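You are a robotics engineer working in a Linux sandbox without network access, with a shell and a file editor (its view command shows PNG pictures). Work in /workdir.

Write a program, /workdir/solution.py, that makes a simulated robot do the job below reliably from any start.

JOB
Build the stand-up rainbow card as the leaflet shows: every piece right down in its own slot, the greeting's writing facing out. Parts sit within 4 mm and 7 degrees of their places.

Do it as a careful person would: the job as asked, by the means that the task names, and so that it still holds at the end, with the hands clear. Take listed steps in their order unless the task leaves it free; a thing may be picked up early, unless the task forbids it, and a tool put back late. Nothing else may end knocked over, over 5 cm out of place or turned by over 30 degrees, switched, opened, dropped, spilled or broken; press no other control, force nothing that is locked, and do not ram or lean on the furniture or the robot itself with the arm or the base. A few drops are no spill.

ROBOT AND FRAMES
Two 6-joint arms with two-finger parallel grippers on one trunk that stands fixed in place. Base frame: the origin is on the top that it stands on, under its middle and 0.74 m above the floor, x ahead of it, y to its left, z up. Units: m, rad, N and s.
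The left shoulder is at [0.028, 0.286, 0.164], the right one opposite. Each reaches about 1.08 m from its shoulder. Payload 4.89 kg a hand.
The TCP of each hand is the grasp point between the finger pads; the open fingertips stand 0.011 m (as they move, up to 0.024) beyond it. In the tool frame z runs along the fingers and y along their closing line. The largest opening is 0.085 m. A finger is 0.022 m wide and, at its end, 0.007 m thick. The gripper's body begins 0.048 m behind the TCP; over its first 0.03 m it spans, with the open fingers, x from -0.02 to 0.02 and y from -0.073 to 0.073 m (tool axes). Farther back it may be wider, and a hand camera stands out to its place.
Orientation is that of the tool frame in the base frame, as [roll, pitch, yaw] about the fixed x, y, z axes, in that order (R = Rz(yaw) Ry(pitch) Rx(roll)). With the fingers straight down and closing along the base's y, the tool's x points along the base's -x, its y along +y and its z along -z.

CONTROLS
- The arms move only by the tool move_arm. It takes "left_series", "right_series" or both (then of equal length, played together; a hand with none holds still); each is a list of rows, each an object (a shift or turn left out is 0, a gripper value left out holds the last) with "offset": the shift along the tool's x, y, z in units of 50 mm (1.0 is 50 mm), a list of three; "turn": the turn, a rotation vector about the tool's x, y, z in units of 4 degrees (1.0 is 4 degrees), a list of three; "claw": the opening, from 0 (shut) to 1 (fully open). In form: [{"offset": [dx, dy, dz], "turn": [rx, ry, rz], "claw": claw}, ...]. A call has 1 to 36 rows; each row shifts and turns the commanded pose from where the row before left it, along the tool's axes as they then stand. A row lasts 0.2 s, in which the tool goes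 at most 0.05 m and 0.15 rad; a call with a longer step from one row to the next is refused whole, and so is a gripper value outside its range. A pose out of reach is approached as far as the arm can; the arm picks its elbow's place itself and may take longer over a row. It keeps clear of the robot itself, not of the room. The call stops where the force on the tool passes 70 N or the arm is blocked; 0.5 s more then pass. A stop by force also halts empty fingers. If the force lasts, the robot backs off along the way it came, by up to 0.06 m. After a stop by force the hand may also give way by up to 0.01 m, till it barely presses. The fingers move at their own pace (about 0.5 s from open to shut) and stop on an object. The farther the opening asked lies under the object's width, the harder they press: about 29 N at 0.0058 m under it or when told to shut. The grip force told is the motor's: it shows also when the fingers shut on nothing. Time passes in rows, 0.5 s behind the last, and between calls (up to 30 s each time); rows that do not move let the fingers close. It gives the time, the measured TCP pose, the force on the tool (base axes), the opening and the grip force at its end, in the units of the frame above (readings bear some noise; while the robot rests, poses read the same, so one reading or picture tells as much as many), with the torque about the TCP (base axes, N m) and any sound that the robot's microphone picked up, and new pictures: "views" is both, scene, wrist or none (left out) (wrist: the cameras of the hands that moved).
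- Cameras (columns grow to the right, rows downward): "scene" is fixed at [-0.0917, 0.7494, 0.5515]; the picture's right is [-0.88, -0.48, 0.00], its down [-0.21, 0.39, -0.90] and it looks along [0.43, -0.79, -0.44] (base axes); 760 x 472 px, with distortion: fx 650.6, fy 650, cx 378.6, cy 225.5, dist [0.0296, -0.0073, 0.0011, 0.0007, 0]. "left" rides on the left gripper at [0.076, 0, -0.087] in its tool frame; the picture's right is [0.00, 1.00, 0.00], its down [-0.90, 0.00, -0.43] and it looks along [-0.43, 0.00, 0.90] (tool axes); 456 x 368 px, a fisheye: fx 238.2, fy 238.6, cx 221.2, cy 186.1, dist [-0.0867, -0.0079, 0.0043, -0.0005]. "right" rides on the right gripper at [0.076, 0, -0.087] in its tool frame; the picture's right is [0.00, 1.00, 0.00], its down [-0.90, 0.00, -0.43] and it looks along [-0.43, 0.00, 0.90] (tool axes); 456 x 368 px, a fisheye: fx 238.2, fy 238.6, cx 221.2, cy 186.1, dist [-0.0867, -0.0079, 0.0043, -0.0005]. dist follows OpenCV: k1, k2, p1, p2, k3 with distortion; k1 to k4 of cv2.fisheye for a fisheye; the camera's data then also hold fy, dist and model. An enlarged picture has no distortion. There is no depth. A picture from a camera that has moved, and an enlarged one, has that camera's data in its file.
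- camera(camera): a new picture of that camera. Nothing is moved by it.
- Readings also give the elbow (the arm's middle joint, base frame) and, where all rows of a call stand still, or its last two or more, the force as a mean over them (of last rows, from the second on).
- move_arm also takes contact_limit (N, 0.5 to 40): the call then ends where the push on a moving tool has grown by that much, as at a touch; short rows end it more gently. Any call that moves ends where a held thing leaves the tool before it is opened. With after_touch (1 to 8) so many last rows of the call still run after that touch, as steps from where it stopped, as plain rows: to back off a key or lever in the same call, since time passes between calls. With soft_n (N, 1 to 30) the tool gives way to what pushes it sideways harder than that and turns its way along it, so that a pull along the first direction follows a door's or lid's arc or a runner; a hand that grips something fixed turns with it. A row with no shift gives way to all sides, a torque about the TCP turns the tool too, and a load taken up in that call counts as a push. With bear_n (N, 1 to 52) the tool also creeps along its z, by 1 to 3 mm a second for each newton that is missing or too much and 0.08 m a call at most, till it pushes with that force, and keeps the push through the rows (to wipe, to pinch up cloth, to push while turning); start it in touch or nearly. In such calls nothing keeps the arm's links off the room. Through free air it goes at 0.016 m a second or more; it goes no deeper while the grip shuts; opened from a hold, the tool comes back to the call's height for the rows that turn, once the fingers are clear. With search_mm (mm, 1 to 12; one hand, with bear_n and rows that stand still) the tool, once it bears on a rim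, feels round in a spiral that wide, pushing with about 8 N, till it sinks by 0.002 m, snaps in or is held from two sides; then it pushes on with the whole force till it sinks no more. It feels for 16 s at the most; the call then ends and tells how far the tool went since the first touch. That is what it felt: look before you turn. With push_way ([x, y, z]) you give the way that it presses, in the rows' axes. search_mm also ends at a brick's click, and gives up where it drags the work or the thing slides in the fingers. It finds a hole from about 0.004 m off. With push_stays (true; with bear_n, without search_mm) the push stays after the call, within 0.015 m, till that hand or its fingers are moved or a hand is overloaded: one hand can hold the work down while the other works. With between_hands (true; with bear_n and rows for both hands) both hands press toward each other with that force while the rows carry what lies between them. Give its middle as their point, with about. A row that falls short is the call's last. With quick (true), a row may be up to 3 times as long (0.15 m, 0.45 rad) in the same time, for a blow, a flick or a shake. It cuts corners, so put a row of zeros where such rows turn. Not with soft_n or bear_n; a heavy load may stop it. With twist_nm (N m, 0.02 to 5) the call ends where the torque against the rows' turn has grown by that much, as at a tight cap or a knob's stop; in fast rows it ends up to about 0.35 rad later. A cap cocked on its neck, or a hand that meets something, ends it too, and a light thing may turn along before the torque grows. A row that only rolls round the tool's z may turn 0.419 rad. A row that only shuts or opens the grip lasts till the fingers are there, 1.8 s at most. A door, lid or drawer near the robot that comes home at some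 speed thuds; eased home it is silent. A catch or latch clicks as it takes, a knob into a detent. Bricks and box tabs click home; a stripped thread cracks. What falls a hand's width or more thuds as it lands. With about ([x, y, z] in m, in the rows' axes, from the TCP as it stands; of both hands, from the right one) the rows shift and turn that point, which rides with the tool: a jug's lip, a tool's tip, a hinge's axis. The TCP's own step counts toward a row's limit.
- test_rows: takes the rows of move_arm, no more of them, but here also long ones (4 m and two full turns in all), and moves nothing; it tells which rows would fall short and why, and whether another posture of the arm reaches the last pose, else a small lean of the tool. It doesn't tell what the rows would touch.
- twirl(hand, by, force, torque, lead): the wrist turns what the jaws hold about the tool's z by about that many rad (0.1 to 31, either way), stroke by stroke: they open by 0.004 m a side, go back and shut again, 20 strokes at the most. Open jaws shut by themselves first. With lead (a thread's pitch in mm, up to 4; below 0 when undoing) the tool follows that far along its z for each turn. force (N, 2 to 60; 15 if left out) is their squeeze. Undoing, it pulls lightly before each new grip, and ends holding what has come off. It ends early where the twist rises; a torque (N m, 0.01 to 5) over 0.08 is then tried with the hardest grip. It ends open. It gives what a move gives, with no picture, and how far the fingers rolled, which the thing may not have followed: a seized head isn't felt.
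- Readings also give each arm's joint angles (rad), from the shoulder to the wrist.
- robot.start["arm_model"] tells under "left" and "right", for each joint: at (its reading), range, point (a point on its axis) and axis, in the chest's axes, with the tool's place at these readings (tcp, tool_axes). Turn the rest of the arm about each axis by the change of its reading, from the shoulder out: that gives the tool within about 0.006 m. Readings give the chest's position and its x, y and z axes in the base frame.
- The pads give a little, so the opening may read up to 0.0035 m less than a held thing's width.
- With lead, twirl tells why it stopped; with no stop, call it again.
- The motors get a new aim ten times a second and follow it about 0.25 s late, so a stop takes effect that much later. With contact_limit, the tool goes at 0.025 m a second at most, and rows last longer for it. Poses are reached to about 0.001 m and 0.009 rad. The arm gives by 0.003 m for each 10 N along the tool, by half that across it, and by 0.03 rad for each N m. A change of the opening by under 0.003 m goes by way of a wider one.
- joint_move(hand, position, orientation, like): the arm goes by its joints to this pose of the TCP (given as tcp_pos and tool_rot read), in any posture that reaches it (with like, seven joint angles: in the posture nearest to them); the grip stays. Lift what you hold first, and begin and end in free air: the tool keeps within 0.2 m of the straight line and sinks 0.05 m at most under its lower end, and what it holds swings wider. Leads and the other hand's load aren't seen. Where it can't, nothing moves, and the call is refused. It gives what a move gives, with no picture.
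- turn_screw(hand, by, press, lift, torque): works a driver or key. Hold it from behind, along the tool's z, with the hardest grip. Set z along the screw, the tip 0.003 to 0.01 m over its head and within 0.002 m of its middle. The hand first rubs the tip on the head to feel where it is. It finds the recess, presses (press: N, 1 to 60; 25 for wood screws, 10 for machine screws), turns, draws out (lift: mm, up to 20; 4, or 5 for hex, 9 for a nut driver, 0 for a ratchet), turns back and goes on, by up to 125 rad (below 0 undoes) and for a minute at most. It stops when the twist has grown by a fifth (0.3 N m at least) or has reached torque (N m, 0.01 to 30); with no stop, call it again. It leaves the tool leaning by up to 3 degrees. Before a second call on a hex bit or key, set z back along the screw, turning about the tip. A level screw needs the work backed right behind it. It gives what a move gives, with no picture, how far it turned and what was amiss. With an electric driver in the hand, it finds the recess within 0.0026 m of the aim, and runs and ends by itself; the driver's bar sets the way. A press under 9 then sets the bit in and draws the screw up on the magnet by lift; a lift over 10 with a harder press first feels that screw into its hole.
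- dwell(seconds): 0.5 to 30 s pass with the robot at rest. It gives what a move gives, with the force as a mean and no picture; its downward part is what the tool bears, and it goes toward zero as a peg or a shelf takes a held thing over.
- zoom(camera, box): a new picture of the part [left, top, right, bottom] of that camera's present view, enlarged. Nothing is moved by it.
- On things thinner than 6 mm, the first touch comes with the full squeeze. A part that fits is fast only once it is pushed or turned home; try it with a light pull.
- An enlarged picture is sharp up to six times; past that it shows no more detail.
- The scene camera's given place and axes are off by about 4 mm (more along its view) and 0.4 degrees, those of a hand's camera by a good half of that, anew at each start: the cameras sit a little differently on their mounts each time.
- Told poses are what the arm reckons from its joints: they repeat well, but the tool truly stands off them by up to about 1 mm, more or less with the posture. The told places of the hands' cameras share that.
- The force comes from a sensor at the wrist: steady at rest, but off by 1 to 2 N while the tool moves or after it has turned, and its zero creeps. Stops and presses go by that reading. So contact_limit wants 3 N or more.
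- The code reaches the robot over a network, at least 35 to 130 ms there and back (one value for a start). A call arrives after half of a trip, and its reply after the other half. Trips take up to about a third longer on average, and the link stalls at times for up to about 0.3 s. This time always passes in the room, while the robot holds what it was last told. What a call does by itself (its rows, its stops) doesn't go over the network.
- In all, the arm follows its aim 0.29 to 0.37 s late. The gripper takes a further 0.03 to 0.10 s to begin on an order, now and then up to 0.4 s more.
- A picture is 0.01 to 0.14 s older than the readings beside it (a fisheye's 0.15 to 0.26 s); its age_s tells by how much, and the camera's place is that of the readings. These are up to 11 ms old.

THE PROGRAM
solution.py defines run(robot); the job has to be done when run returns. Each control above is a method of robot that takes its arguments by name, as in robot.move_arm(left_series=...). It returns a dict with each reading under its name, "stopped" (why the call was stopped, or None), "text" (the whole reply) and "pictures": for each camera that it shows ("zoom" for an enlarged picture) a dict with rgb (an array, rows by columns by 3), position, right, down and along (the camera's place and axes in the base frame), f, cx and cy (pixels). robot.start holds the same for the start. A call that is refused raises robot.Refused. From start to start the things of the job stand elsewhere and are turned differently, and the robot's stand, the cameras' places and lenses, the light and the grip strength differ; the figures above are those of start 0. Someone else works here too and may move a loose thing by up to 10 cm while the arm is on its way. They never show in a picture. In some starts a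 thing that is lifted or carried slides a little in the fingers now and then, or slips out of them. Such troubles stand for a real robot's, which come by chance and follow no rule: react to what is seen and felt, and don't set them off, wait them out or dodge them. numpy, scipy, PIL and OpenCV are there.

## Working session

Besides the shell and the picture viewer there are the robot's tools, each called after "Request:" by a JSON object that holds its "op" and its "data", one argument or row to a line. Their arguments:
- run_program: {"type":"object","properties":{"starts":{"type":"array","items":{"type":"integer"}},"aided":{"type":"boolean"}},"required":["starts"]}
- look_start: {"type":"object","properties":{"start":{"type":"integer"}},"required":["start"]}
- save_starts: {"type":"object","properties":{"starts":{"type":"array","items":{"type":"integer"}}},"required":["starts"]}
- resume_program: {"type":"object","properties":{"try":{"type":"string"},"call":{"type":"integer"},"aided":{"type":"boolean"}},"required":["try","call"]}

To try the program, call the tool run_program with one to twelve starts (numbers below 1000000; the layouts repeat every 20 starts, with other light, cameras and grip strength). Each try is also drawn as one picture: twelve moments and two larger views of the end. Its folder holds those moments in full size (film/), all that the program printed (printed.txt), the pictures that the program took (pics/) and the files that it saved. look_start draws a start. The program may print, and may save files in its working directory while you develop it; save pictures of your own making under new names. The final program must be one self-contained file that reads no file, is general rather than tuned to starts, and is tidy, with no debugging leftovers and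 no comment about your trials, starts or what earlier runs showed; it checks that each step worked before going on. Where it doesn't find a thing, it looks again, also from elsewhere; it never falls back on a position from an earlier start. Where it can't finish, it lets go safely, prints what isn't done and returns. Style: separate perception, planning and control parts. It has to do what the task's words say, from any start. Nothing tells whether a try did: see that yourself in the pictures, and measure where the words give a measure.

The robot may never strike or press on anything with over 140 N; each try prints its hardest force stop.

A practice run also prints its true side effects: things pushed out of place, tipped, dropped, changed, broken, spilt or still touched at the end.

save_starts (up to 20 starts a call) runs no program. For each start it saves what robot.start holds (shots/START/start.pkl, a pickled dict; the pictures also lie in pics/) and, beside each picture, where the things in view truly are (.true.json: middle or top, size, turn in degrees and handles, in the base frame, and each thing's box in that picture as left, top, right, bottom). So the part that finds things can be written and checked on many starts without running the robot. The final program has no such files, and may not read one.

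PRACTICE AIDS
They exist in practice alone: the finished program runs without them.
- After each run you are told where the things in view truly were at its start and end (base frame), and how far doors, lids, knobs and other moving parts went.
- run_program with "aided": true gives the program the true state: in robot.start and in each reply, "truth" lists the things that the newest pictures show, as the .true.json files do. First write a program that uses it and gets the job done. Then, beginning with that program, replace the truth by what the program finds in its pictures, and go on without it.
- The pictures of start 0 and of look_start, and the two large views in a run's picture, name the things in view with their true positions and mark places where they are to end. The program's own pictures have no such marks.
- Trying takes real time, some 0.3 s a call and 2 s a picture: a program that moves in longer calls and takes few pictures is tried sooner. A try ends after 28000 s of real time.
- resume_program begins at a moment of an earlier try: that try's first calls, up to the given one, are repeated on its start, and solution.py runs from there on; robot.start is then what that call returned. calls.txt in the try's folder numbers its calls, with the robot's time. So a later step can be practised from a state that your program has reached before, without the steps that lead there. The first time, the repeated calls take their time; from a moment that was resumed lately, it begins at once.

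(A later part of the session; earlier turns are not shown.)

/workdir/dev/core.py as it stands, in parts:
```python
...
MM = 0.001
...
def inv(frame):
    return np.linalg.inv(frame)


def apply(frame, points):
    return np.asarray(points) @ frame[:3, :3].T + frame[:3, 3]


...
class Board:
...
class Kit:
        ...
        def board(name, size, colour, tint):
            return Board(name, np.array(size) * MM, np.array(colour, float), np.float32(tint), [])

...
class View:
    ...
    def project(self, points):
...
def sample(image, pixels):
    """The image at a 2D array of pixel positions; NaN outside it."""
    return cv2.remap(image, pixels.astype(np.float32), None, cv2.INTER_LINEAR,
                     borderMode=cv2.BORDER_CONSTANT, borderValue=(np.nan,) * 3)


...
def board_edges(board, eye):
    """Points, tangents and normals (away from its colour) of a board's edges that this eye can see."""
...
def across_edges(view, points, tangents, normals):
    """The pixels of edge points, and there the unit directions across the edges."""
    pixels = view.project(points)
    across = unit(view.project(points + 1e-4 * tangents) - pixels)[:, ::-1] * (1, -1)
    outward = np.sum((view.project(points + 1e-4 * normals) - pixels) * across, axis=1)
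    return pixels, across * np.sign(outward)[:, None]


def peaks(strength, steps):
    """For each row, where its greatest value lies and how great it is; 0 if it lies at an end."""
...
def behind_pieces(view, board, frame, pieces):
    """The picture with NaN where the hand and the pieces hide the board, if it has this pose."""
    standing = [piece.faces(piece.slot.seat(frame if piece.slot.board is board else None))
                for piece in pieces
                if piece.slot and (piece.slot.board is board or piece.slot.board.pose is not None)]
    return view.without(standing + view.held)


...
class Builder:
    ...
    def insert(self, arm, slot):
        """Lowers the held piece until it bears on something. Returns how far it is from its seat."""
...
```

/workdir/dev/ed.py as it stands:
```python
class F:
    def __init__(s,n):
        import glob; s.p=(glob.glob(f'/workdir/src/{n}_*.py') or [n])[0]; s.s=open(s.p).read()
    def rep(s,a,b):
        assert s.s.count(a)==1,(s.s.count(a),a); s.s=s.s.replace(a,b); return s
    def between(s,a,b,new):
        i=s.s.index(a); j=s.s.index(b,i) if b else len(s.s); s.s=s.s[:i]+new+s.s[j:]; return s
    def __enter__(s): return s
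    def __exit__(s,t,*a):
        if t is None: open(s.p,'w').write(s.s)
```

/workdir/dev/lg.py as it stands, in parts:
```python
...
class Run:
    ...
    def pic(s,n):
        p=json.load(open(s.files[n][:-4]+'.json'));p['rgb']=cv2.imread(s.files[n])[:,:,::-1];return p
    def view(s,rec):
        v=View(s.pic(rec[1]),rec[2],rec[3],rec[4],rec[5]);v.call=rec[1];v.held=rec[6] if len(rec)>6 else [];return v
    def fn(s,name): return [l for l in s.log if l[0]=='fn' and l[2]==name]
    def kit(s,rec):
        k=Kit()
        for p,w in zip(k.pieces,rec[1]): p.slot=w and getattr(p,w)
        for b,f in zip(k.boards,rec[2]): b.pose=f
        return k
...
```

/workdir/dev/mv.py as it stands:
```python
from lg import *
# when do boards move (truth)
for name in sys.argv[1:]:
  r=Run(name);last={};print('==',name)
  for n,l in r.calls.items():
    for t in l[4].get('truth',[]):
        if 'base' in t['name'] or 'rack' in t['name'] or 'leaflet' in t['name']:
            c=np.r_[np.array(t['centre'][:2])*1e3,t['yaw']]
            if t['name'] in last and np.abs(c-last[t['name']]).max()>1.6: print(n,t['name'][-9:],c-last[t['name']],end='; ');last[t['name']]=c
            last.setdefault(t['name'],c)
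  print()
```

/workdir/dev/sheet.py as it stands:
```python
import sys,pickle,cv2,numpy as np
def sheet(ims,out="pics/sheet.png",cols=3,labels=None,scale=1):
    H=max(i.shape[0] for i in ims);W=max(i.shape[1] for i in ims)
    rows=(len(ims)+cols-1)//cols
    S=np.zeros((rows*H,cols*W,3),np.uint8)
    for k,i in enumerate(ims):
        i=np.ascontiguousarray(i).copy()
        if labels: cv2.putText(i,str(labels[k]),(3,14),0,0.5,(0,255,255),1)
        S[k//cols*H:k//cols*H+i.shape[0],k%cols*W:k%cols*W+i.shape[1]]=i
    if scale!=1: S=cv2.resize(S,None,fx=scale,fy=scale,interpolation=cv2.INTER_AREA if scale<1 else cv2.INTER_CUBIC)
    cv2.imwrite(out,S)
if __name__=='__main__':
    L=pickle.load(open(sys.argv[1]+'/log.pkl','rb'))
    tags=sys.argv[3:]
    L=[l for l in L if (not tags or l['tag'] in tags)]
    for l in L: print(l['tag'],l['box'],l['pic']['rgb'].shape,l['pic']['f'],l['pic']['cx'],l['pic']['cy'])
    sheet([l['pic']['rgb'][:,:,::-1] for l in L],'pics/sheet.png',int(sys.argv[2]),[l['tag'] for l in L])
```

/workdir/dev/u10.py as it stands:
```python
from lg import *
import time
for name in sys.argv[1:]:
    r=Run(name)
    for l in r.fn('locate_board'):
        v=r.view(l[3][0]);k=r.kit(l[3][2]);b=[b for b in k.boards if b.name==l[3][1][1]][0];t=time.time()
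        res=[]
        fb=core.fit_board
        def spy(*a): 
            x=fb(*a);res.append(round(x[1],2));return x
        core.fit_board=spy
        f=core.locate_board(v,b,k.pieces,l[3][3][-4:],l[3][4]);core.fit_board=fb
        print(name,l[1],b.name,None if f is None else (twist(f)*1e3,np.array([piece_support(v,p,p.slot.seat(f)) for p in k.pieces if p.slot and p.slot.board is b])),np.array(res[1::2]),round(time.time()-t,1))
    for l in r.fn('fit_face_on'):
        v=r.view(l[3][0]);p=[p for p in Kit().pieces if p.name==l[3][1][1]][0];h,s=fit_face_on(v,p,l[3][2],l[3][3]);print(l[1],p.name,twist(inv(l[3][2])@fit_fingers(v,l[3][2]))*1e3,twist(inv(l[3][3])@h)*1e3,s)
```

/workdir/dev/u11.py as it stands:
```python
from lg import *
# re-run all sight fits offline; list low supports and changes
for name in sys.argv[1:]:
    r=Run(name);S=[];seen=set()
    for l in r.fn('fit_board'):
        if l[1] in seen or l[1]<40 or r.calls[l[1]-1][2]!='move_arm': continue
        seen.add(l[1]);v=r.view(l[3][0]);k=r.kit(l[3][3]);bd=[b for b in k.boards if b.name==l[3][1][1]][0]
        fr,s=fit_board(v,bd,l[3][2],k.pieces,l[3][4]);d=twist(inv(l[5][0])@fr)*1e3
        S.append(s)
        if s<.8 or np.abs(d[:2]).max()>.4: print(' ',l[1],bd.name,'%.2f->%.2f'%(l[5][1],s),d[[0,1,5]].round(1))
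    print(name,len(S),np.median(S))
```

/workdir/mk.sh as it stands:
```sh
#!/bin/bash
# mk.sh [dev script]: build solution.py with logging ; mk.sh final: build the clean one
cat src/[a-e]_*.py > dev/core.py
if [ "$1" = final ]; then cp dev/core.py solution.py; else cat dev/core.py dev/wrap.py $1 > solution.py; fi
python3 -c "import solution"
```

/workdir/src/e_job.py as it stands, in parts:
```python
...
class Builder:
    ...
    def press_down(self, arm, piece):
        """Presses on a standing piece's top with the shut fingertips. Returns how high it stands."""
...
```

View /workdir/pics/sheet.png

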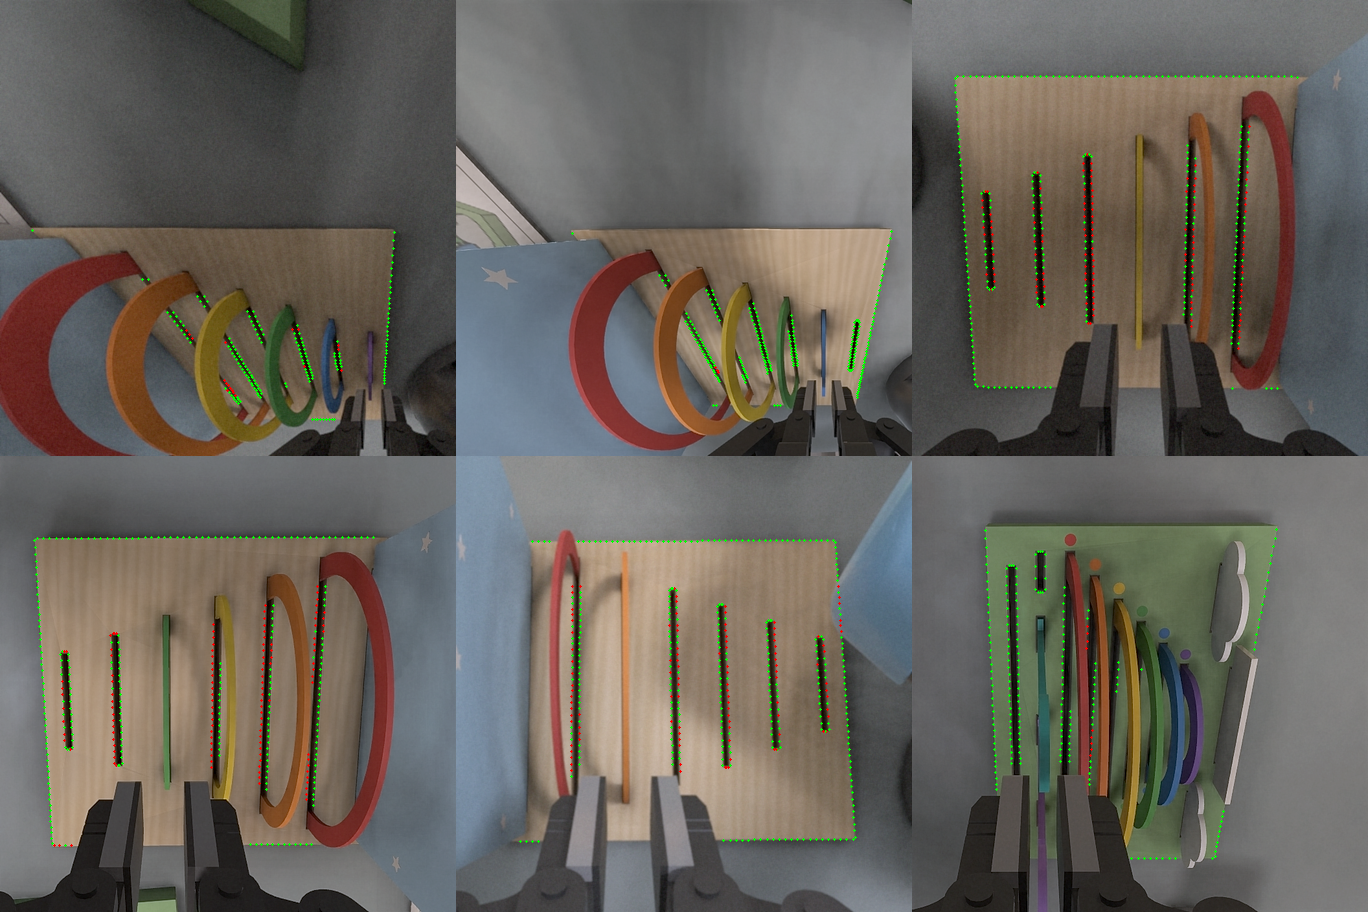

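```bash
cd /workdir && python3 - <<'E'
import sys;sys.path.insert(0,'dev')
from lg import *
r=Run('15:0');im=r.pic(309)['rgb'].astype(float);print(im[110:128,250:300].mean(1).round().T)
r=Run('15:2');im=r.pic(320)['rgb'].astype(float);print(im[60:76,200:250].mean(1).round().T)
# apparent slot width per board
import core
for name in ('15:1','15:2','15:3'):
  r=Run(name);res={}
  for l in r.fn('fit_board')[::2]:
    if l[1]<40 or r.calls[l[1]-1][2]!='move_arm': continue
    v=r.view(l[3][0]);k=r.kit(l[3][3]);bd=[b for b in k.boards if b.name==l[3][1][1]][0];fr=l[5][0]
    e=board_edges(bd,apply(inv(fr),v.eye));m=(e[2][:,1]!=0)&(np.abs(e[0][:,1])<bd.size[1]/2-.001);e=e[:,m]
    px,ac=across_edges(v,apply(fr,e[0]),e[1]@fr[:3,:3].T,e[2]@fr[:3,:3].T);st=np.arange(-4.5,4.6,.5);ln=px[:,None]+st[:,None]*ac[:,None]
    sl=ndimage.gaussian_filter1d(sample(v.rgb@bd.tint,ln),2,axis=1,order=1);o,s=peaks(-sl[:,2:-2],st[2:-2]);ok=(s>.7)&np.isfinite(sample(behind_pieces(v,bd,fr,k.pieces)[...,0],ln)).all(1)
    sc=1/np.linalg.norm(v.project(apply(fr,e[0]+e[2]*MM))-px,axis=1)
    a=[np.median((o*sc)[ok&(e[2][:,1]*q>0)]) for q in(1,-1) if (ok&(e[2][:,1]*q>0)).any()]
    if len(a)==2: res.setdefault(bd.name,[]).append(5.2-sum(a))
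  print(name,{k:np.percentile(v,[10,50,90]).round(1).tolist() for k,v in res.items()})
E
```

```text
[[ 58.  53.  51.  47.  43.  41.  39.  37.  34.  33.  30.  60.  68.  52. 113. 160. 148. 150.]
 [ 58.  53.  50.  46.  42.  40.  39.  36.  34.  32.  27.  53.  59.  39.  96. 138. 124. 126.]
 [ 58.  52.  50.  46.  42.  40.  38.  36.  34.  32.  24.  46.  48.  26.  77. 115. 100. 101.]]
[[ 62.  61.  60.  58.  57.  58.  55.  48.  48.  42.  80.  87.  82.  81.  80.  79.]
 [ 62.  60.  59.  57.  57.  58.  57.  53.  55.  52.  93. 102.  98.  97.  95.  94.]
 [ 55.  54.  53.  51.  51.  51.  45.  34.  31.  24.  60.  64.  59.  58.  57.  56.]]
15:1 {'card base': [5.1, 5.2, 5.2], 'narrow rack': [4.1, 4.1, 4.1], 'wide rack': [4.0, 4.2, 5.0]}
15:2 {'card base': [5.3, 5.3, 5.4], 'narrow rack': [4.1, 4.3, 4.6], 'wide rack': [4.1, 4.2, 4.6]}
15:3 {'card base': [5.0, 5.3, 5.3], 'narrow rack': [4.2, 4.4, 4.6], 'wide rack': [4.1, 4.3, 5.3]}
```

```bash
cd /workdir && python3 - <<'E'
import sys; sys.path.insert(0,'dev')
from ed import F
with F('a') as f:
    f.rep("SLOT_WIDTH = 5.2 * MM\n","")
    f.rep("    size: np.ndarray\n    colour","    size: np.ndarray\n    slot_width: float\n    colour")
    f.rep('''def board(name, size, colour, tint):
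            return Board(name, np.array(size) * MM, np.array(colour, float), np.float32(tint), [])''','''def board(name, size, slot_width, colour, tint):
            return Board(name, np.array(size) * MM, slot_width * MM, np.array(colour, float), np.float32(tint), [])''')
    f.rep("wood = (200","wood = 4.2, (200")
    f.rep("(210, 145), (130","(210, 145), 5.2, (130")
with F('b') as f:
    f.rep("SLOT_WIDTH","board.slot_width")
    f.rep("if not 0.2 * MM < side_width","if not 0.8 * MM < side_width")
    f.rep('''    return frame, min(agree[kind].sum() / max(visible[kind].sum(), 25) for kind in (ends, ~ends))''',
    '''    return frame, min((agree[ends].sum() + 2) / (visible[ends].sum() + 2),
                      agree[~ends].sum() / max(visible[~ends].sum(), 50))''')
E
./mk.sh; python3 dev/u11.py 15:0 15:1 15:2 15:3 | grep -v narrow; python3 dev/u10.py 15:1 14:13 2>&1 | tail -20 | cut -c1-150
```

```text
  214 card base 0.78->0.78 [0. 0. 0.]
  239 card base 0.75->0.75 [0. 0. 0.]
15:0 64 0.9583333333333334
  219 card base 0.78->0.78 [-0.  0.  0.]
15:1 45 0.9163179916317992
  231 wide rack 0.75->0.92 [-0.   0.4 -0.2]
  306 card base 0.93->0.93 [0.5 0.  0.2]
  355 card base 0.57->0.57 [ 0.  0. -0.]
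15:2 68 0.9374902328488826
15:3 45 0.9428571428571428
15:1 6 card base (array([ 310.  ,  113.12,   19.07,    0.93,   -4.28, 1407.84]), array([], dtype=float64)) [0.87 0.45 0.1  0.09] 0.9
15:1 7 wide rack (array([  294.32,   403.65,    17.32,     0.8 ,    -1.77, -1397.93]), array([1., 1., 1., 1., 1., 1., 1.])) [0.47 0.99 0.08 0.41] 0.8
15:1 8 narrow rack (array([  298.17,  -146.14,    20.33,     6.41,     5.84, -1587.34]), array([1.  , 0.93, 1.  , 0.38, 0.  , 0.  , 0.93])) [0.98 1.  
234 orange arch [ 0.01  0.   -0.   -0.    0.02 -0.  ] [  2.64   0.    -5.17  -0.   -66.46   0.  ] 0.9786476868327402
14:13 6 card base (array([ 241.31,   67.47,   19.45,   -2.83,   -1.05, -710.23]), array([], dtype=float64)) [0.46 0.9  0.09 0.14] 0.9
14:13 7 wide rack (array([  346.39,   313.49,    17.41,     5.68,     2.82, -1560.52]), array([1.  , 1.  , 1.  , 1.  , 1.  , 1.  , 0.93])) [0.42 0.99 
14:13 8 wide rack (array([  380.42,   313.82,    18.56,    -0.08,    -3.54, -1559.87]), array([0.  , 0.  , 0.  , 1.  , 1.  , 0.  , 0.89])) [0.66 0.63 
14:13 9 narrow rack None [0.55 0.5  0.51 0.68] 0.6
14:13 10 narrow rack None [0.61 0.66 0.54 0.5 ] 0.7
14:13 12 wide rack None [0.23 0.31 0.09 0.29] 0.9
14:13 13 wide rack None [0.1  0.2  0.07 0.28] 0.9
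14:13 14 narrow rack (array([  355.71,  -190.05,    16.75,     2.78,    -1.19, -1538.95]), array([1.  , 1.  , 0.97, 0.28, 0.  , 0.  , 1.  ])) [0.73 1.
14:13 18 wide rack (array([  347.  ,   313.69,    18.1 ,    -0.2 ,    -3.39, -1560.52]), array([1., 1., 1., 1., 1., 1., 1.])) [0.77 0.98 0.1  0.19] 0.
14:13 19 wide rack None [0.44 0.57 0.09 0.13] 0.8
14:13 24 wide rack (array([  345.91,   313.71,    18.35,    -6.45,    -7.03, -1559.36]), array([1.  , 1.  , 1.  , 1.  , 1.  , 1.  , 0.72])) [0.48 1.  
14:13 25 wide rack (array([  379.8 ,   314.19,    19.3 ,    -0.48,    -3.22, -1559.24]), array([0.  , 0.  , 0.  , 1.  , 1.  , 0.  , 0.63])) [0.51 0.62
```

```bash
cd /workdir && python3 - <<'E'
import sys; sys.path.insert(0,'dev')
from ed import F
with F('b') as f:
    f.rep("if support > 0.6 and shown > 0.2","if support > 0.72 and shown > 0.2")
with F('e') as f:
    f.rep("except Slipped as trouble:\n","except Trouble as trouble:\n                if any(arm.piece for arm in self.arms.values()):\n                    raise\n")
E
./mk.sh
```

```text
(no output)
```

Request:
{"op": "run_program", "data": {
  "starts": [4,5,7,8,10,11,12,13,14,15],
  "aided": true
}}

```text
start 4: the program ran to its end; ended at 684 s after 387 calls; force stops 0; side effects: none; picture: runs/018_start4/film.png
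truly, at the start (base frame, m): slotted card base middle [0.17, -0.074, 0.01], turned 65.0 degrees; greeting banner middle [0.208, -0.327, 0.024], turned -90.0 degrees; paper cloud middle [0.259, -0.28, 0.03], turned -90.0 degrees; paper cloud middle [0.26, -0.374, 0.03], turned -90.0 degrees; purple rainbow arch middle [0.194, 0.21, 0.034], turned -83.0 degrees; blue rainbow arch middle [0.228, 0.214, 0.04], turned -83.0 degrees; green rainbow arch middle [0.261, 0.219, 0.046], turned -83.0 degrees; yellow rainbow arch middle [0.295, 0.223, 0.052], turned -83.0 degrees; orange rainbow arch middle [0.329, 0.228, 0.058], turned -83.0 degrees; red rainbow arch middle [0.363, 0.232, 0.064], turned -83.0 degrees; pink paper balloon middle [0.316, -0.285, 0.071], turned -90.0 degrees; teal paper balloon middle [0.315, -0.369, 0.083], turned -90.0 degrees; purple paper balloon middle [0.375, -0.366, 0.086], turned -90.0 degrees; paper sun middle [0.375, -0.287, 0.083], turned -90.0 degrees; sky panel middle [0.395, 0.236, 0.09], turned -83.0 degrees; rainbow card leaflet middle [0.542, -0.064, 0.133], turned -89.0 degrees
truly, at the end (base frame, m): slotted card base middle [0.181, -0.079, 0.01], turned 64.0 degrees; greeting banner middle [0.238, -0.107, 0.024], turned 64.0 degrees; paper cloud middle [0.195, -0.163, 0.03], turned 64.0 degrees; paper cloud middle [0.255, -0.038, 0.03], turned 64.0 degrees; purple rainbow arch middle [0.213, -0.094, 0.034], turned 64.0 degrees; blue rainbow arch middle [0.201, -0.089, 0.04], turned 64.0 degrees; green rainbow arch middle [0.189, -0.084, 0.046], turned 64.0 degrees; yellow rainbow arch middle [0.177, -0.077, 0.052], turned 64.0 degrees; orange rainbow arch middle [0.165, -0.071, 0.058], turned 64.0 degrees; red rainbow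 arch middle [0.153, -0.066, 0.064], turned 64.0 degrees; pink paper balloon middle [0.176, 0.015, 0.071], turned 64.0 degrees; teal paper balloon middle [0.162, -0.015, 0.083], turned 65.0 degrees; purple paper balloon middle [0.136, -0.066, 0.086], turned 64.0 degrees; paper sun middle [0.109, -0.121, 0.083], turned 64.0 degrees; sky panel middle [0.125, -0.052, 0.09], turned 64.0 degrees; wide drying rack middle [0.295, 0.223, 0.01], turned -82.0 degrees

start 5: the program ran to its end; ended at 666 s after 373 calls; force stops 0; side effects: none; picture: runs/018_start5/film.png
truly, at the start (base frame, m): slotted card base middle [0.189, 0.075, 0.01], turned 39.0 degrees; greeting banner middle [0.26, -0.181, 0.024], turned -90.0 degrees; paper cloud middle [0.312, -0.134, 0.03], turned -90.0 degrees; paper cloud middle [0.312, -0.228, 0.03], turned -90.0 degrees; purple rainbow arch middle [0.243, 0.365, 0.034], turned -95.0 degrees; blue rainbow arch middle [0.277, 0.362, 0.04], turned -95.0 degrees; green rainbow arch middle [0.311, 0.359, 0.046], turned -95.0 degrees; yellow rainbow arch middle [0.345, 0.356, 0.052], turned -95.0 degrees; orange rainbow arch middle [0.379, 0.353, 0.058], turned -95.0 degrees; red rainbow arch middle [0.412, 0.349, 0.064], turned -95.0 degrees; pink paper balloon middle [0.369, -0.139, 0.071], turned -90.0 degrees; teal paper balloon middle [0.367, -0.223, 0.083], turned -90.0 degrees; purple paper balloon middle [0.427, -0.221, 0.086], turned -90.0 degrees; paper sun middle [0.427, -0.141, 0.083], turned -90.0 degrees; sky panel middle [0.445, 0.346, 0.09], turned -95.0 degrees; rainbow card leaflet middle [0.588, 0.032, 0.133], turned -89.0 degrees
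truly, at the end (base frame, m): slotted card base middle [0.195, 0.068, 0.01], turned 39.0 degrees; greeting banner middle [0.235, 0.018, 0.024], turned 39.0 degrees; paper cloud middle [0.173, -0.014, 0.03], turned 39.0 degrees; paper cloud middle [0.28, 0.073, 0.03], turned 39.0 degrees; purple rainbow arch middle [0.217, 0.04, 0.034], turned 39.0 degrees; blue rainbow arch middle [0.209, 0.051, 0.04], turned 39.0 degrees; green rainbow arch middle [0.202, 0.06, 0.046], turned 39.0 degrees; yellow rainbow arch middle [0.192, 0.072, 0.052], turned 39.0 degrees; orange rainbow arch middle [0.379, 0.354, 0.065], turned -95.0 degrees; red rainbow arch middle [0.177, 0.09, 0.064], turned 39.0 degrees; pink paper balloon middle [0.231, 0.154, 0.071], turned 39.0 degrees; teal paper balloon middle [0.206, 0.134, 0.083], turned 39.0 degrees; purple paper balloon middle [0.161, 0.097, 0.086], turned 39.0 degrees; paper sun middle [0.114, 0.06, 0.083], turned 39.0 degrees; sky panel middle [0.158, 0.114, 0.09], turned 39.0 degrees; wide drying rack middle [0.345, 0.356, 0.01], turned -95.0 degrees
truly, parts that move: door lever turns from 0 (shut) to 40 (open) degrees: -0 at the start, -0 to -0 on the way, -0 at the end
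orange arch it slipped out of the fingers

start 7: the program ran to its end; ended at 693 s after 398 calls; force stops 0; side effects: none; picture: runs/018_start7/film.png
truly, at the start (base frame, m): slotted card base middle [0.28, -0.114, 0.01], turned -23.0 degrees; greeting banner middle [0.262, -0.357, 0.024], turned -82.0 degrees; paper cloud middle [0.307, -0.303, 0.03], turned -82.0 degrees; paper cloud middle [0.32, -0.396, 0.03], turned -82.0 degrees; purple rainbow arch middle [0.24, 0.147, 0.034], turned -83.0 degrees; blue rainbow arch middle [0.273, 0.151, 0.04], turned -83.0 degrees; green rainbow arch middle [0.307, 0.155, 0.046], turned -83.0 degrees; yellow rainbow arch middle [0.341, 0.16, 0.052], turned -83.0 degrees; orange rainbow arch middle [0.375, 0.164, 0.058], turned -83.0 degrees; red rainbow arch middle [0.408, 0.169, 0.064], turned -83.0 degrees; pink paper balloon middle [0.364, -0.3, 0.071], turned -82.0 degrees; teal paper balloon middle [0.375, -0.383, 0.083], turned -82.0 degrees; purple paper balloon middle [0.434, -0.372, 0.086], turned -82.0 degrees; paper sun middle [0.422, -0.293, 0.083], turned -82.0 degrees; sky panel middle [0.441, 0.173, 0.09], turned -83.0 degrees; rainbow card leaflet middle [0.607, -0.089, 0.133], turned -90.0 degrees
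truly, at the end (base frame, m): slotted card base middle [0.275, -0.127, 0.01], turned -24.0 degrees; greeting banner middle [0.25, -0.184, 0.024], turned -24.0 degrees; paper cloud middle [0.193, -0.144, 0.03], turned -24.0 degrees; paper cloud middle [0.319, -0.199, 0.03], turned -24.0 degrees; purple rainbow arch middle [0.261, -0.158, 0.034], turned -24.0 degrees; blue rainbow arch middle [0.266, -0.147, 0.04], turned -24.0 degrees; green rainbow arch middle [0.272, -0.135, 0.046], turned -24.0 degrees; yellow rainbow arch middle [0.276, -0.124, 0.052], turned -24.0 degrees; orange rainbow arch middle [0.282, -0.112, 0.058], turned -24.0 degrees; red rainbow arch middle [0.288, -0.098, 0.064], turned -24.0 degrees; pink paper balloon middle [0.37, -0.119, 0.071], turned -24.0 degrees; teal paper balloon middle [0.338, -0.106, 0.083], turned -24.0 degrees; purple paper balloon middle [0.286, -0.082, 0.086], turned -24.0 degrees; paper sun middle [0.231, -0.058, 0.083], turned -24.0 degrees; sky panel middle [0.299, -0.072, 0.09], turned -24.0 degrees; rainbow card leaflet middle [0.607, -0.089, 0.133], turned -90.0 degrees

start 8: the program ran to its end; ended at 761 s after 431 calls; force stops 0; side effects: none; picture: runs/018_start8/film.png
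truly, at the start (base frame, m): slotted card base middle [0.257, -0.111, 0.01], turned -158.0 degrees; greeting banner middle [0.255, -0.345, 0.024], turned -90.0 degrees; paper cloud middle [0.307, -0.298, 0.03], turned -90.0 degrees; paper cloud middle [0.307, -0.392, 0.03], turned -90.0 degrees; purple rainbow arch middle [0.243, 0.119, 0.034], turned -82.0 degrees; blue rainbow arch middle [0.277, 0.124, 0.04], turned -82.0 degrees; green rainbow arch middle [0.31, 0.129, 0.046], turned -82.0 degrees; yellow rainbow arch middle [0.344, 0.134, 0.052], turned -82.0 degrees; orange rainbow arch middle [0.378, 0.139, 0.058], turned -82.0 degrees; red rainbow arch middle [0.411, 0.144, 0.064], turned -82.0 degrees; pink paper balloon middle [0.364, -0.303, 0.071], turned -90.0 degrees; teal paper balloon middle [0.363, -0.387, 0.083], turned -90.0 degrees; purple paper balloon middle [0.422, -0.385, 0.086], turned -90.0 degrees; paper sun middle [0.422, -0.305, 0.083], turned -90.0 degrees; sky panel middle [0.444, 0.148, 0.09], turned -82.0 degrees; rainbow card leaflet middle [0.6, -0.135, 0.133], turned -92.0 degrees
truly, at the end (base frame, m): slotted card base middle [0.253, -0.102, 0.01], turned -158.0 degrees; greeting banner middle [0.23, -0.044, 0.024], turned -158.0 degrees; paper cloud middle [0.299, -0.031, 0.03], turned -158.0 degrees; paper cloud middle [0.171, -0.083, 0.03], turned -158.0 degrees; purple rainbow arch middle [0.24, -0.07, 0.034], turned -158.0 degrees; blue rainbow arch middle [0.245, -0.082, 0.04], turned -158.0 degrees; green rainbow arch middle [0.25, -0.094, 0.046], turned -158.0 degrees; yellow rainbow arch middle [0.255, -0.106, 0.052], turned -158.0 degrees; orange rainbow arch middle [0.26, -0.119, 0.058], turned -158.0 degrees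; red rainbow arch middle [0.265, -0.131, 0.064], turned -158.0 degrees; pink paper balloon middle [0.364, -0.303, 0.071], turned -90.0 degrees; teal paper balloon middle [0.224, -0.163, 0.083], turned -158.0 degrees; purple paper balloon middle [0.278, -0.141, 0.086], turned -158.0 degrees; paper sun middle [0.333, -0.118, 0.083], turned -158.0 degrees; sky panel middle [0.276, -0.158, 0.09], turned -158.0 degrees; narrow drying rack middle [0.34, -0.345, 0.01], turned -90.0 degrees
pink balloon no hand can take it there

start 10: the program ran to its end; ended at 643 s after 379 calls; force stops 0; side effects: none; picture: runs/018_start10/film.png
truly, at the start (base frame, m): slotted card base middle [0.191, -0.044, 0.01], turned -159.0 degrees; greeting banner middle [0.261, -0.304, 0.024], turned -92.0 degrees; paper cloud middle [0.315, -0.259, 0.03], turned -92.0 degrees; paper cloud middle [0.311, -0.353, 0.03], turned -92.0 degrees; purple rainbow arch middle [0.241, 0.246, 0.034], turned -96.0 degrees; blue rainbow arch middle [0.275, 0.242, 0.04], turned -96.0 degrees; green rainbow arch middle [0.308, 0.239, 0.046], turned -96.0 degrees; yellow rainbow arch middle [0.342, 0.235, 0.052], turned -96.0 degrees; orange rainbow arch middle [0.376, 0.232, 0.058], turned -96.0 degrees; red rainbow arch middle [0.41, 0.228, 0.064], turned -96.0 degrees; pink paper balloon middle [0.371, -0.266, 0.071], turned -92.0 degrees; teal paper balloon middle [0.367, -0.35, 0.083], turned -92.0 degrees; purple paper balloon middle [0.427, -0.35, 0.086], turned -92.0 degrees; paper sun middle [0.43, -0.27, 0.083], turned -92.0 degrees; sky panel middle [0.442, 0.225, 0.09], turned -96.0 degrees; rainbow card leaflet middle [0.598, -0.038, 0.133], turned -94.0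 degrees
truly, at the end (base frame, m): slotted card base middle [0.185, -0.036, 0.01], turned -158.0 degrees; greeting banner middle [0.162, 0.023, 0.024], turned -158.0 degrees; paper cloud middle [0.232, 0.035, 0.03], turned -158.0 degrees; paper cloud middle [0.103, -0.016, 0.03], turned -158.0 degrees; purple rainbow arch middle [0.173, -0.003, 0.034], turned -158.0 degrees; blue rainbow arch middle [0.178, -0.015, 0.04], turned -158.0 degrees; green rainbow arch middle [0.182, -0.027, 0.046], turned -158.0 degrees; yellow rainbow arch middle [0.187, -0.039, 0.052], turned -158.0 degrees; orange rainbow arch middle [0.192, -0.051, 0.058], turned -158.0 degrees; red rainbow arch middle [0.197, -0.064, 0.064], turned -158.0 degrees; pink paper balloon middle [0.125, -0.108, 0.071], turned -158.0 degrees; teal paper balloon middle [0.156, -0.096, 0.083], turned -158.0 degrees; purple paper balloon middle [0.21, -0.074, 0.086], turned -158.0 degrees; paper sun middle [0.266, -0.052, 0.083], turned -158.0 degrees; sky panel middle [0.207, -0.091, 0.09], turned -158.0 degrees; narrow drying rack middle [0.346, -0.307, 0.01], turned -92.0 degrees

start 11: the program ran to its end; ended at 843 s after 472 calls; force stops 0; side effects: none; picture: runs/018_start11/film.png
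truly, at the start (base frame, m): slotted card base middle [0.188, 0.006, 0.01], turned 91.0 degrees; greeting banner middle [0.205, -0.245, 0.024], turned -90.0 degrees; paper cloud middle [0.257, -0.198, 0.03], turned -90.0 degrees; paper cloud middle [0.257, -0.292, 0.03], turned -90.0 degrees; purple rainbow arch middle [0.195, 0.261, 0.034], turned -92.0 degrees; blue rainbow arch middle [0.229, 0.259, 0.04], turned -92.0 degrees; green rainbow arch middle [0.263, 0.258, 0.046], turned -92.0 degrees; yellow rainbow arch middle [0.297, 0.257, 0.052], turned -92.0 degrees; orange rainbow arch middle [0.331, 0.255, 0.058], turned -92.0 degrees; red rainbow arch middle [0.365, 0.254, 0.064], turned -92.0 degrees; pink paper balloon middle [0.314, -0.203, 0.071], turned -90.0 degrees; teal paper balloon middle [0.313, -0.287, 0.083], turned -90.0 degrees; purple paper balloon middle [0.372, -0.285, 0.086], turned -90.0 degrees; paper sun middle [0.372, -0.205, 0.083], turned -90.0 degrees; sky panel middle [0.398, 0.253, 0.09], turned -92.0 degrees; rainbow card leaflet middle [0.547, -0.046, 0.133], turned -94.0 degrees
truly, at the end (base frame, m): slotted card base middle [0.201, 0.007, 0.01], turned 92.0 degrees; greeting banner middle [0.264, 0.008, 0.024], turned 92.0 degrees; paper cloud middle [0.252, -0.061, 0.03], turned 92.0 degrees; paper cloud middle [0.248, 0.077, 0.03], turned 92.0 degrees; purple rainbow arch middle [0.236, 0.007, 0.034], turned 92.0 degrees; blue rainbow arch middle [0.223, 0.007, 0.04], turned 92.0 degrees; green rainbow arch middle [0.21, 0.007, 0.046], turned 92.0 degrees; yellow rainbow arch middle [0.197, 0.007, 0.052], turned 92.0 degrees; orange rainbow arch middle [0.184, 0.006, 0.058], turned 92.0 degrees; red rainbow arch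 middle [0.17, 0.006, 0.064], turned 92.0 degrees; pink paper balloon middle [0.154, 0.088, 0.071], turned 92.0 degrees; teal paper balloon middle [0.155, 0.055, 0.083], turned 92.0 degrees; purple paper balloon middle [0.158, -0.003, 0.086], turned 92.0 degrees; paper sun middle [0.158, -0.063, 0.083], turned 92.0 degrees; sky panel middle [0.141, 0.005, 0.09], turned 92.0 degrees; wide drying rack middle [0.297, 0.257, 0.01], turned -92.0 degrees

start 12: the program ran to its end; ended at 720 s after 396 calls; force stops 0; side effects: none; picture: runs/018_start12/film.png
truly, at the start (base frame, m): slotted card base middle [0.157, -0.007, 0.01], turned 96.0 degrees; greeting banner middle [0.205, -0.244, 0.024], turned -89.0 degrees; paper cloud middle [0.256, -0.196, 0.03], turned -89.0 degrees; paper cloud middle [0.258, -0.29, 0.03], turned -89.0 degrees; purple rainbow arch middle [0.196, 0.257, 0.034], turned -86.0 degrees; blue rainbow arch middle [0.23, 0.259, 0.04], turned -86.0 degrees; green rainbow arch middle [0.264, 0.262, 0.046], turned -86.0 degrees; yellow rainbow arch middle [0.298, 0.264, 0.052], turned -86.0 degrees; orange rainbow arch middle [0.331, 0.267, 0.058], turned -86.0 degrees; red rainbow arch middle [0.365, 0.27, 0.064], turned -86.0 degrees; pink paper balloon middle [0.313, -0.2, 0.071], turned -89.0 degrees; teal paper balloon middle [0.313, -0.284, 0.083], turned -89.0 degrees; purple paper balloon middle [0.373, -0.28, 0.086], turned -89.0 degrees; paper sun middle [0.371, -0.2, 0.083], turned -89.0 degrees; sky panel middle [0.398, 0.272, 0.09], turned -86.0 degrees; rainbow card leaflet middle [0.54, -0.047, 0.133], turned -90.0 degrees
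truly, at the end (base frame, m): slotted card base middle [0.168, -0.006, 0.01], turned 95.0 degrees; greeting banner middle [0.231, 0.0, 0.024], turned 95.0 degrees; paper cloud middle [0.223, -0.07, 0.03], turned 95.0 degrees; paper cloud middle [0.211, 0.068, 0.03], turned 95.0 degrees; purple rainbow arch middle [0.203, -0.003, 0.034], turned 95.0 degrees; blue rainbow arch middle [0.19, -0.004, 0.04], turned 95.0 degrees; green rainbow arch middle [0.177, -0.004, 0.046], turned 95.0 degrees; yellow rainbow arch middle [0.164, -0.006, 0.052], turned 95.0 degrees; orange rainbow arch middle [0.15, -0.007, 0.058], turned 95.0 degrees; red rainbow arch middle [0.137, -0.009, 0.064], turned 95.0 degrees; pink paper balloon middle [0.116, 0.073, 0.071], turned 95.0 degrees; teal paper balloon middle [0.119, 0.04, 0.083], turned 95.0 degrees; purple paper balloon middle [0.126, -0.018, 0.086], turned 95.0 degrees; paper sun middle [0.129, -0.077, 0.083], turned 95.0 degrees; sky panel middle [0.11, -0.011, 0.09], turned 95.0 degrees; narrow drying rack middle [0.29, -0.242, 0.01], turned -89.0 degrees

start 13: the program ran to its end; ended at 710 s after 442 calls; force stops 0; side effects: none; picture: runs/018_start13/film.png
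truly, at the start (base frame, m): slotted card base middle [0.242, 0.069, 0.01], turned -41.0 degrees; greeting banner middle [0.27, -0.196, 0.024], turned -88.0 degrees; paper cloud middle [0.32, -0.147, 0.03], turned -88.0 degrees; paper cloud middle [0.323, -0.241, 0.03], turned -88.0 degrees; purple rainbow arch middle [0.245, 0.314, 0.034], turned -89.0 degrees; blue rainbow arch middle [0.279, 0.314, 0.04], turned -89.0 degrees; green rainbow arch middle [0.313, 0.315, 0.046], turned -89.0 degrees; yellow rainbow arch middle [0.347, 0.315, 0.052], turned -89.0 degrees; orange rainbow arch middle [0.381, 0.316, 0.058], turned -89.0 degrees; red rainbow arch middle [0.415, 0.316, 0.064], turned -89.0 degrees; pink paper balloon middle [0.377, -0.15, 0.071], turned -88.0 degrees; teal paper balloon middle [0.379, -0.234, 0.083], turned -88.0 degrees; purple paper balloon middle [0.438, -0.229, 0.086], turned -88.0 degrees; paper sun middle [0.435, -0.15, 0.083], turned -88.0 degrees; sky panel middle [0.448, 0.317, 0.09], turned -89.0 degrees; rainbow card leaflet middle [0.591, 0.03, 0.133], turned -90.0 degrees
truly, at the end (base frame, m): slotted card base middle [0.236, 0.062, 0.01], turned -41.0 degrees; greeting banner middle [0.195, 0.015, 0.024], turned -41.0 degrees; paper cloud middle [0.152, 0.071, 0.03], turned -41.0 degrees; paper cloud middle [0.256, -0.02, 0.03], turned -41.0 degrees; purple rainbow arch middle [0.213, 0.036, 0.034], turned -41.0 degrees; blue rainbow arch middle [0.222, 0.046, 0.04], turned -41.0 degrees; green rainbow arch middle [0.231, 0.056, 0.046], turned -41.0 degrees; yellow rainbow arch middle [0.239, 0.065, 0.052], turned -41.0 degrees; orange rainbow arch middle [0.248, 0.076, 0.058], turned -41.0 degrees; red rainbow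 arch middle [0.256, 0.085, 0.064], turned -41.0 degrees; pink paper balloon middle [0.328, 0.042, 0.071], turned -41.0 degrees; teal paper balloon middle [0.303, 0.063, 0.083], turned -41.0 degrees; purple paper balloon middle [0.26, 0.102, 0.086], turned -41.0 degrees; paper sun middle [0.215, 0.142, 0.083], turned -41.0 degrees; sky panel middle [0.276, 0.108, 0.09], turned -41.0 degrees; wide drying rack middle [0.347, 0.315, 0.01], turned -89.0 degrees

start 14: the program ran to its end; ended at 628 s after 382 calls; force stops 0; side effects: none; picture: runs/018_start14/film.png
truly, at the start (base frame, m): slotted card base middle [0.207, -0.06, 0.01], turned -28.0 degrees; greeting banner middle [0.209, -0.32, 0.024], turned -84.0 degrees; paper cloud middle [0.256, -0.268, 0.03], turned -84.0 degrees; paper cloud middle [0.266, -0.362, 0.03], turned -84.0 degrees; purple rainbow arch middle [0.195, 0.21, 0.034], turned -84.0 degrees; blue rainbow arch middle [0.229, 0.214, 0.04], turned -84.0 degrees; green rainbow arch middle [0.263, 0.217, 0.046], turned -84.0 degrees; yellow rainbow arch middle [0.297, 0.221, 0.052], turned -84.0 degrees; orange rainbow arch middle [0.33, 0.224, 0.058], turned -84.0 degrees; red rainbow arch middle [0.364, 0.228, 0.064], turned -84.0 degrees; pink paper balloon middle [0.313, -0.267, 0.071], turned -84.0 degrees; teal paper balloon middle [0.321, -0.351, 0.083], turned -84.0 degrees; purple paper balloon middle [0.38, -0.342, 0.086], turned -84.0 degrees; paper sun middle [0.371, -0.263, 0.083], turned -84.0 degrees; sky panel middle [0.397, 0.231, 0.09], turned -84.0 degrees; rainbow card leaflet middle [0.55, -0.023, 0.133], turned -86.0 degrees
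truly, at the end (base frame, m): slotted card base middle [0.2, -0.068, 0.01], turned -28.0 degrees; greeting banner middle [0.17, -0.123, 0.024], turned -28.0 degrees; paper cloud middle [0.116, -0.078, 0.03], turned -28.0 degrees; paper cloud middle [0.238, -0.144, 0.03], turned -28.0 degrees; purple rainbow arch middle [0.184, -0.098, 0.034], turned -28.0 degrees; blue rainbow arch middle [0.19, -0.087, 0.04], turned -28.0 degrees; green rainbow arch middle [0.196, -0.076, 0.046], turned -28.0 degrees; yellow rainbow arch middle [0.202, -0.064, 0.052], turned -28.0 degrees; orange rainbow arch middle [0.209, -0.053, 0.058], turned -28.0 degrees; red rainbow arch middle [0.215, -0.043, 0.064], turned -28.0 degrees; pink paper balloon middle [0.295, -0.066, 0.071], turned -28.0 degrees; teal paper balloon middle [0.266, -0.052, 0.083], turned -28.0 degrees; purple paper balloon middle [0.214, -0.026, 0.086], turned -28.0 degrees; paper sun middle [0.162, 0.004, 0.083], turned -28.0 degrees; sky panel middle [0.229, -0.015, 0.09], turned -28.0 degrees; rainbow card leaflet middle [0.55, -0.023, 0.133], turned -86.0 degrees

start 15: the program ran to its end; ended at 135 s after 84 calls; force stops 0; side effects: rb cloud1 is still touched; picture: runs/018_start15/film.png
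truly, at the start (base frame, m): slotted card base middle [0.148, 0.212, 0.01], turned -136.0 degrees; greeting banner middle [0.255, -0.045, 0.024], turned -90.0 degrees; paper cloud middle [0.307, 0.002, 0.03], turned -90.0 degrees; paper cloud middle [0.307, -0.092, 0.03], turned -90.0 degrees; purple rainbow arch middle [0.238, 0.46, 0.034], turned -90.0 degrees; blue rainbow arch middle [0.272, 0.46, 0.04], turned -90.0 degrees; green rainbow arch middle [0.306, 0.46, 0.046], turned -90.0 degrees; yellow rainbow arch middle [0.34, 0.46, 0.052], turned -90.0 degrees; orange rainbow arch middle [0.374, 0.46, 0.058], turned -90.0 degrees; red rainbow arch middle [0.408, 0.46, 0.064], turned -90.0 degrees; pink paper balloon middle [0.364, -0.003, 0.071], turned -90.0 degrees; teal paper balloon middle [0.363, -0.087, 0.083], turned -90.0 degrees; purple paper balloon middle [0.422, -0.085, 0.086], turned -90.0 degrees; paper sun middle [0.422, -0.005, 0.083], turned -90.0 degrees; sky panel middle [0.441, 0.46, 0.09], turned -90.0 degrees; rainbow card leaflet middle [0.584, 0.191, 0.133], turned -88.0 degrees
truly, at the end (base frame, m): slotted card base middle [0.148, 0.212, 0.01], turned -136.0 degrees; greeting banner middle [0.104, 0.258, 0.024], turned -136.0 degrees; paper cloud middle [0.431, -0.35, 0.39], turned 170.0 degrees; paper cloud middle [0.308, -0.092, 0.03], turned -90.0 degrees; purple rainbow arch middle [0.238, 0.46, 0.034], turned -90.0 degrees; blue rainbow arch middle [0.272, 0.46, 0.04], turned -90.0 degrees; green rainbow arch middle [0.306, 0.46, 0.046], turned -90.0 degrees; yellow rainbow arch middle [0.34, 0.46, 0.052], turned -90.0 degrees; orange rainbow arch middle [0.374, 0.46, 0.058], turned -90.0 degrees; red rainbow arch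 middle [0.408, 0.46, 0.064], turned -90.0 degrees; pink paper balloon middle [0.365, -0.003, 0.071], turned -90.0 degrees; teal paper balloon middle [0.363, -0.087, 0.083], turned -90.0 degrees; purple paper balloon middle [0.423, -0.085, 0.086], turned -90.0 degrees; paper sun middle [0.423, -0.005, 0.083], turned -90.0 degrees; sky panel middle [0.441, 0.46, 0.09], turned -90.0 degrees
^^^^^^^^^^^^^^^^^^^^^^^
  File "solution.py", line 1017, in travel
    raise Trouble("there is no free way")
<run_path>.Trouble: there is no free way
```

```bash
cd /workdir; ls runs/018_start4; python3 dev/mv.py 18:4 18:5 18:7 18:8 18:10 18:11 18:12 18:13 18:14 | tr ';' '\n' | grep -vE "card base \[ ?-?[0-4]\. +-?[0-4]\. +-?[01]\.\]" | tr '\n' ' '; cat > dev/ev.sh <<'E'
#!/bin/bash
# unusual events of runs
for d in "$@"; do echo "== $d"; grep -E "insert -> (-0.00[2-9]|0.00[2-9]|0.01|0.02|inf)|face_on|press_down.*->|align -> F|> find_again|^\[.*! |TEST|> (recover|hand_over|regrip|put_back)|heard|sound" runs/$d/trace.txt | sed -E 's/ cpu.*//; s/ [0-9.]+\]/]/; s/TEST (.).*\(row [0-9]+: ([^;]*);.*/T\1:\2/; s/the arm would meet the //; s/ at its end.*//; s/([0-9]\.[0-9]{4})[0-9]+/\1/; s/  */ /g' | cut -c1-110 | tr '\n' ';' ; echo; done
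E
chmod +x dev/ev.sh; cd runs; D=$(ls -d 018*); cd ..; dev/ev.sh $D
```

```text
calls.txt
film
film.png
log.pkl
pics
printed.txt
solution.py
trace.txt
== 18:4   == 18:5   == 18:7   == 18:8   == 18:10   == 18:11   == 18:12   == 18:13   == 18:14   == 018_start10

== 018_start11
[82] align -> False;[88] face_on [-1.43 0. -6.94 0. 89.66 -0. ] 0.8518;[105] Tl:other arm;[125] insert -> 0.0152;[130] insert -> 0.0152;[137] face_on [ 2.23 0. -2.97 0. -53.99 -0. ] 0.8641;[178] Tr:other arm;[280] Tr:other arm;[281] Tr:other arm;[303] insert -> 0.0150;[308] insert -> 0.0153;[316] face_on [-2.41 -0. -4.97 -0. 49.86 0. ] 0.8860;[319] Tl:other arm;[426] insert -> 0.0168;[432] face_on [-2.57 0. -2.28 -0. 19.65 0. ] 0.9236;
== 018_start12
[93] Tl:other arm;[240] insert -> 0.0139;[262] Tl:other arm;
== 018_start13
[249] insert -> 0.0146;[255] insert -> 0.0145;[262] face_on [ 3.16 -0. -6.74 0. -77.57 -0. ] 0.9556;[344] insert -> 0.0073;[347] align -> False;[353] face_on [-0.45 -0. -7.49 -0. 2.61 0. ] 0.9523;[365] insert -> 0.0025;[372] press_down teal balloon -> -0.0005;[414] insert -> 0.0172;[420] face_on [ 4.11 0. -4.09 -0. -28.94 -0. ] 0.9062;[432] insert -> 0.0144;
== 018_start14
[89] Tl:joint 3;[90] Tl:joint 3;[91] Tl:joint 3;[92] Tl:joint 3;[225] insert -> 0.0134;[254] insert -> 0.0028;[261] press_down red arch -> -0.0005;
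== 018_start15
[42] Tr:other arm;[80] Tr:other arm;[81] Tr:other arm;[84] Tr:other arm;[84] ! place Trouble('there is no free way');
== 018_start4
[90] Tl:joint 3;[91] Tl:joint 3;[92] Tl:joint 3;[93] Tl:joint 3;[287] press_down sun -> -0.0008;
== 018_start5
[216] ! place Slipped('it slipped out of the fingers');[233] align -> False;[239] face_on [ -0.78 -0. -11.56 0. 11.37 -0. ] 0.9003;
== 018_start7
[21] > find_again left card base;[65] Tl:joint 3;[66] Tl:joint 3;[83] align -> False;[89] face_on [ 0.66 -0. -13.34 0. 27.46 -0. ] 0.8;[105] Tl:joint 3;[106] Tl:joint 3;[107] Tl:joint 3;[108] Tl:joint 3;
== 018_start8
[21] > find_again left card base;[91] press_down left cloud -> -0.0003;[94] Tl:joint 3;[95] Tl:joint 3;[96] Tl:joint 3;[97] Tl:joint 3;[232] align -> False;[238] face_on [ -0.67 0. -10.6 -0. 0.01 -0. ] 0.9929;[273] insert -> 0.0149;[278] insert -> 0.0152;[286] face_on [ 2.29 0. -5.18 -0. -51.73 -0. ] 0.9841;[298] insert -> 0.0147;[305] insert -> 0.0150;[312] face_on [ 9. 0. -15.45 0. -177.27 -0. ] 0.9905;[406] Tl:joint 3;[407] Tl:joint 3;[408] Tl:joint 3;[409] Tl:joint 3;[409] ! choose_grip Trouble('no hand can take it there');[409] ! pick Trouble('no hand can take it there');
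```

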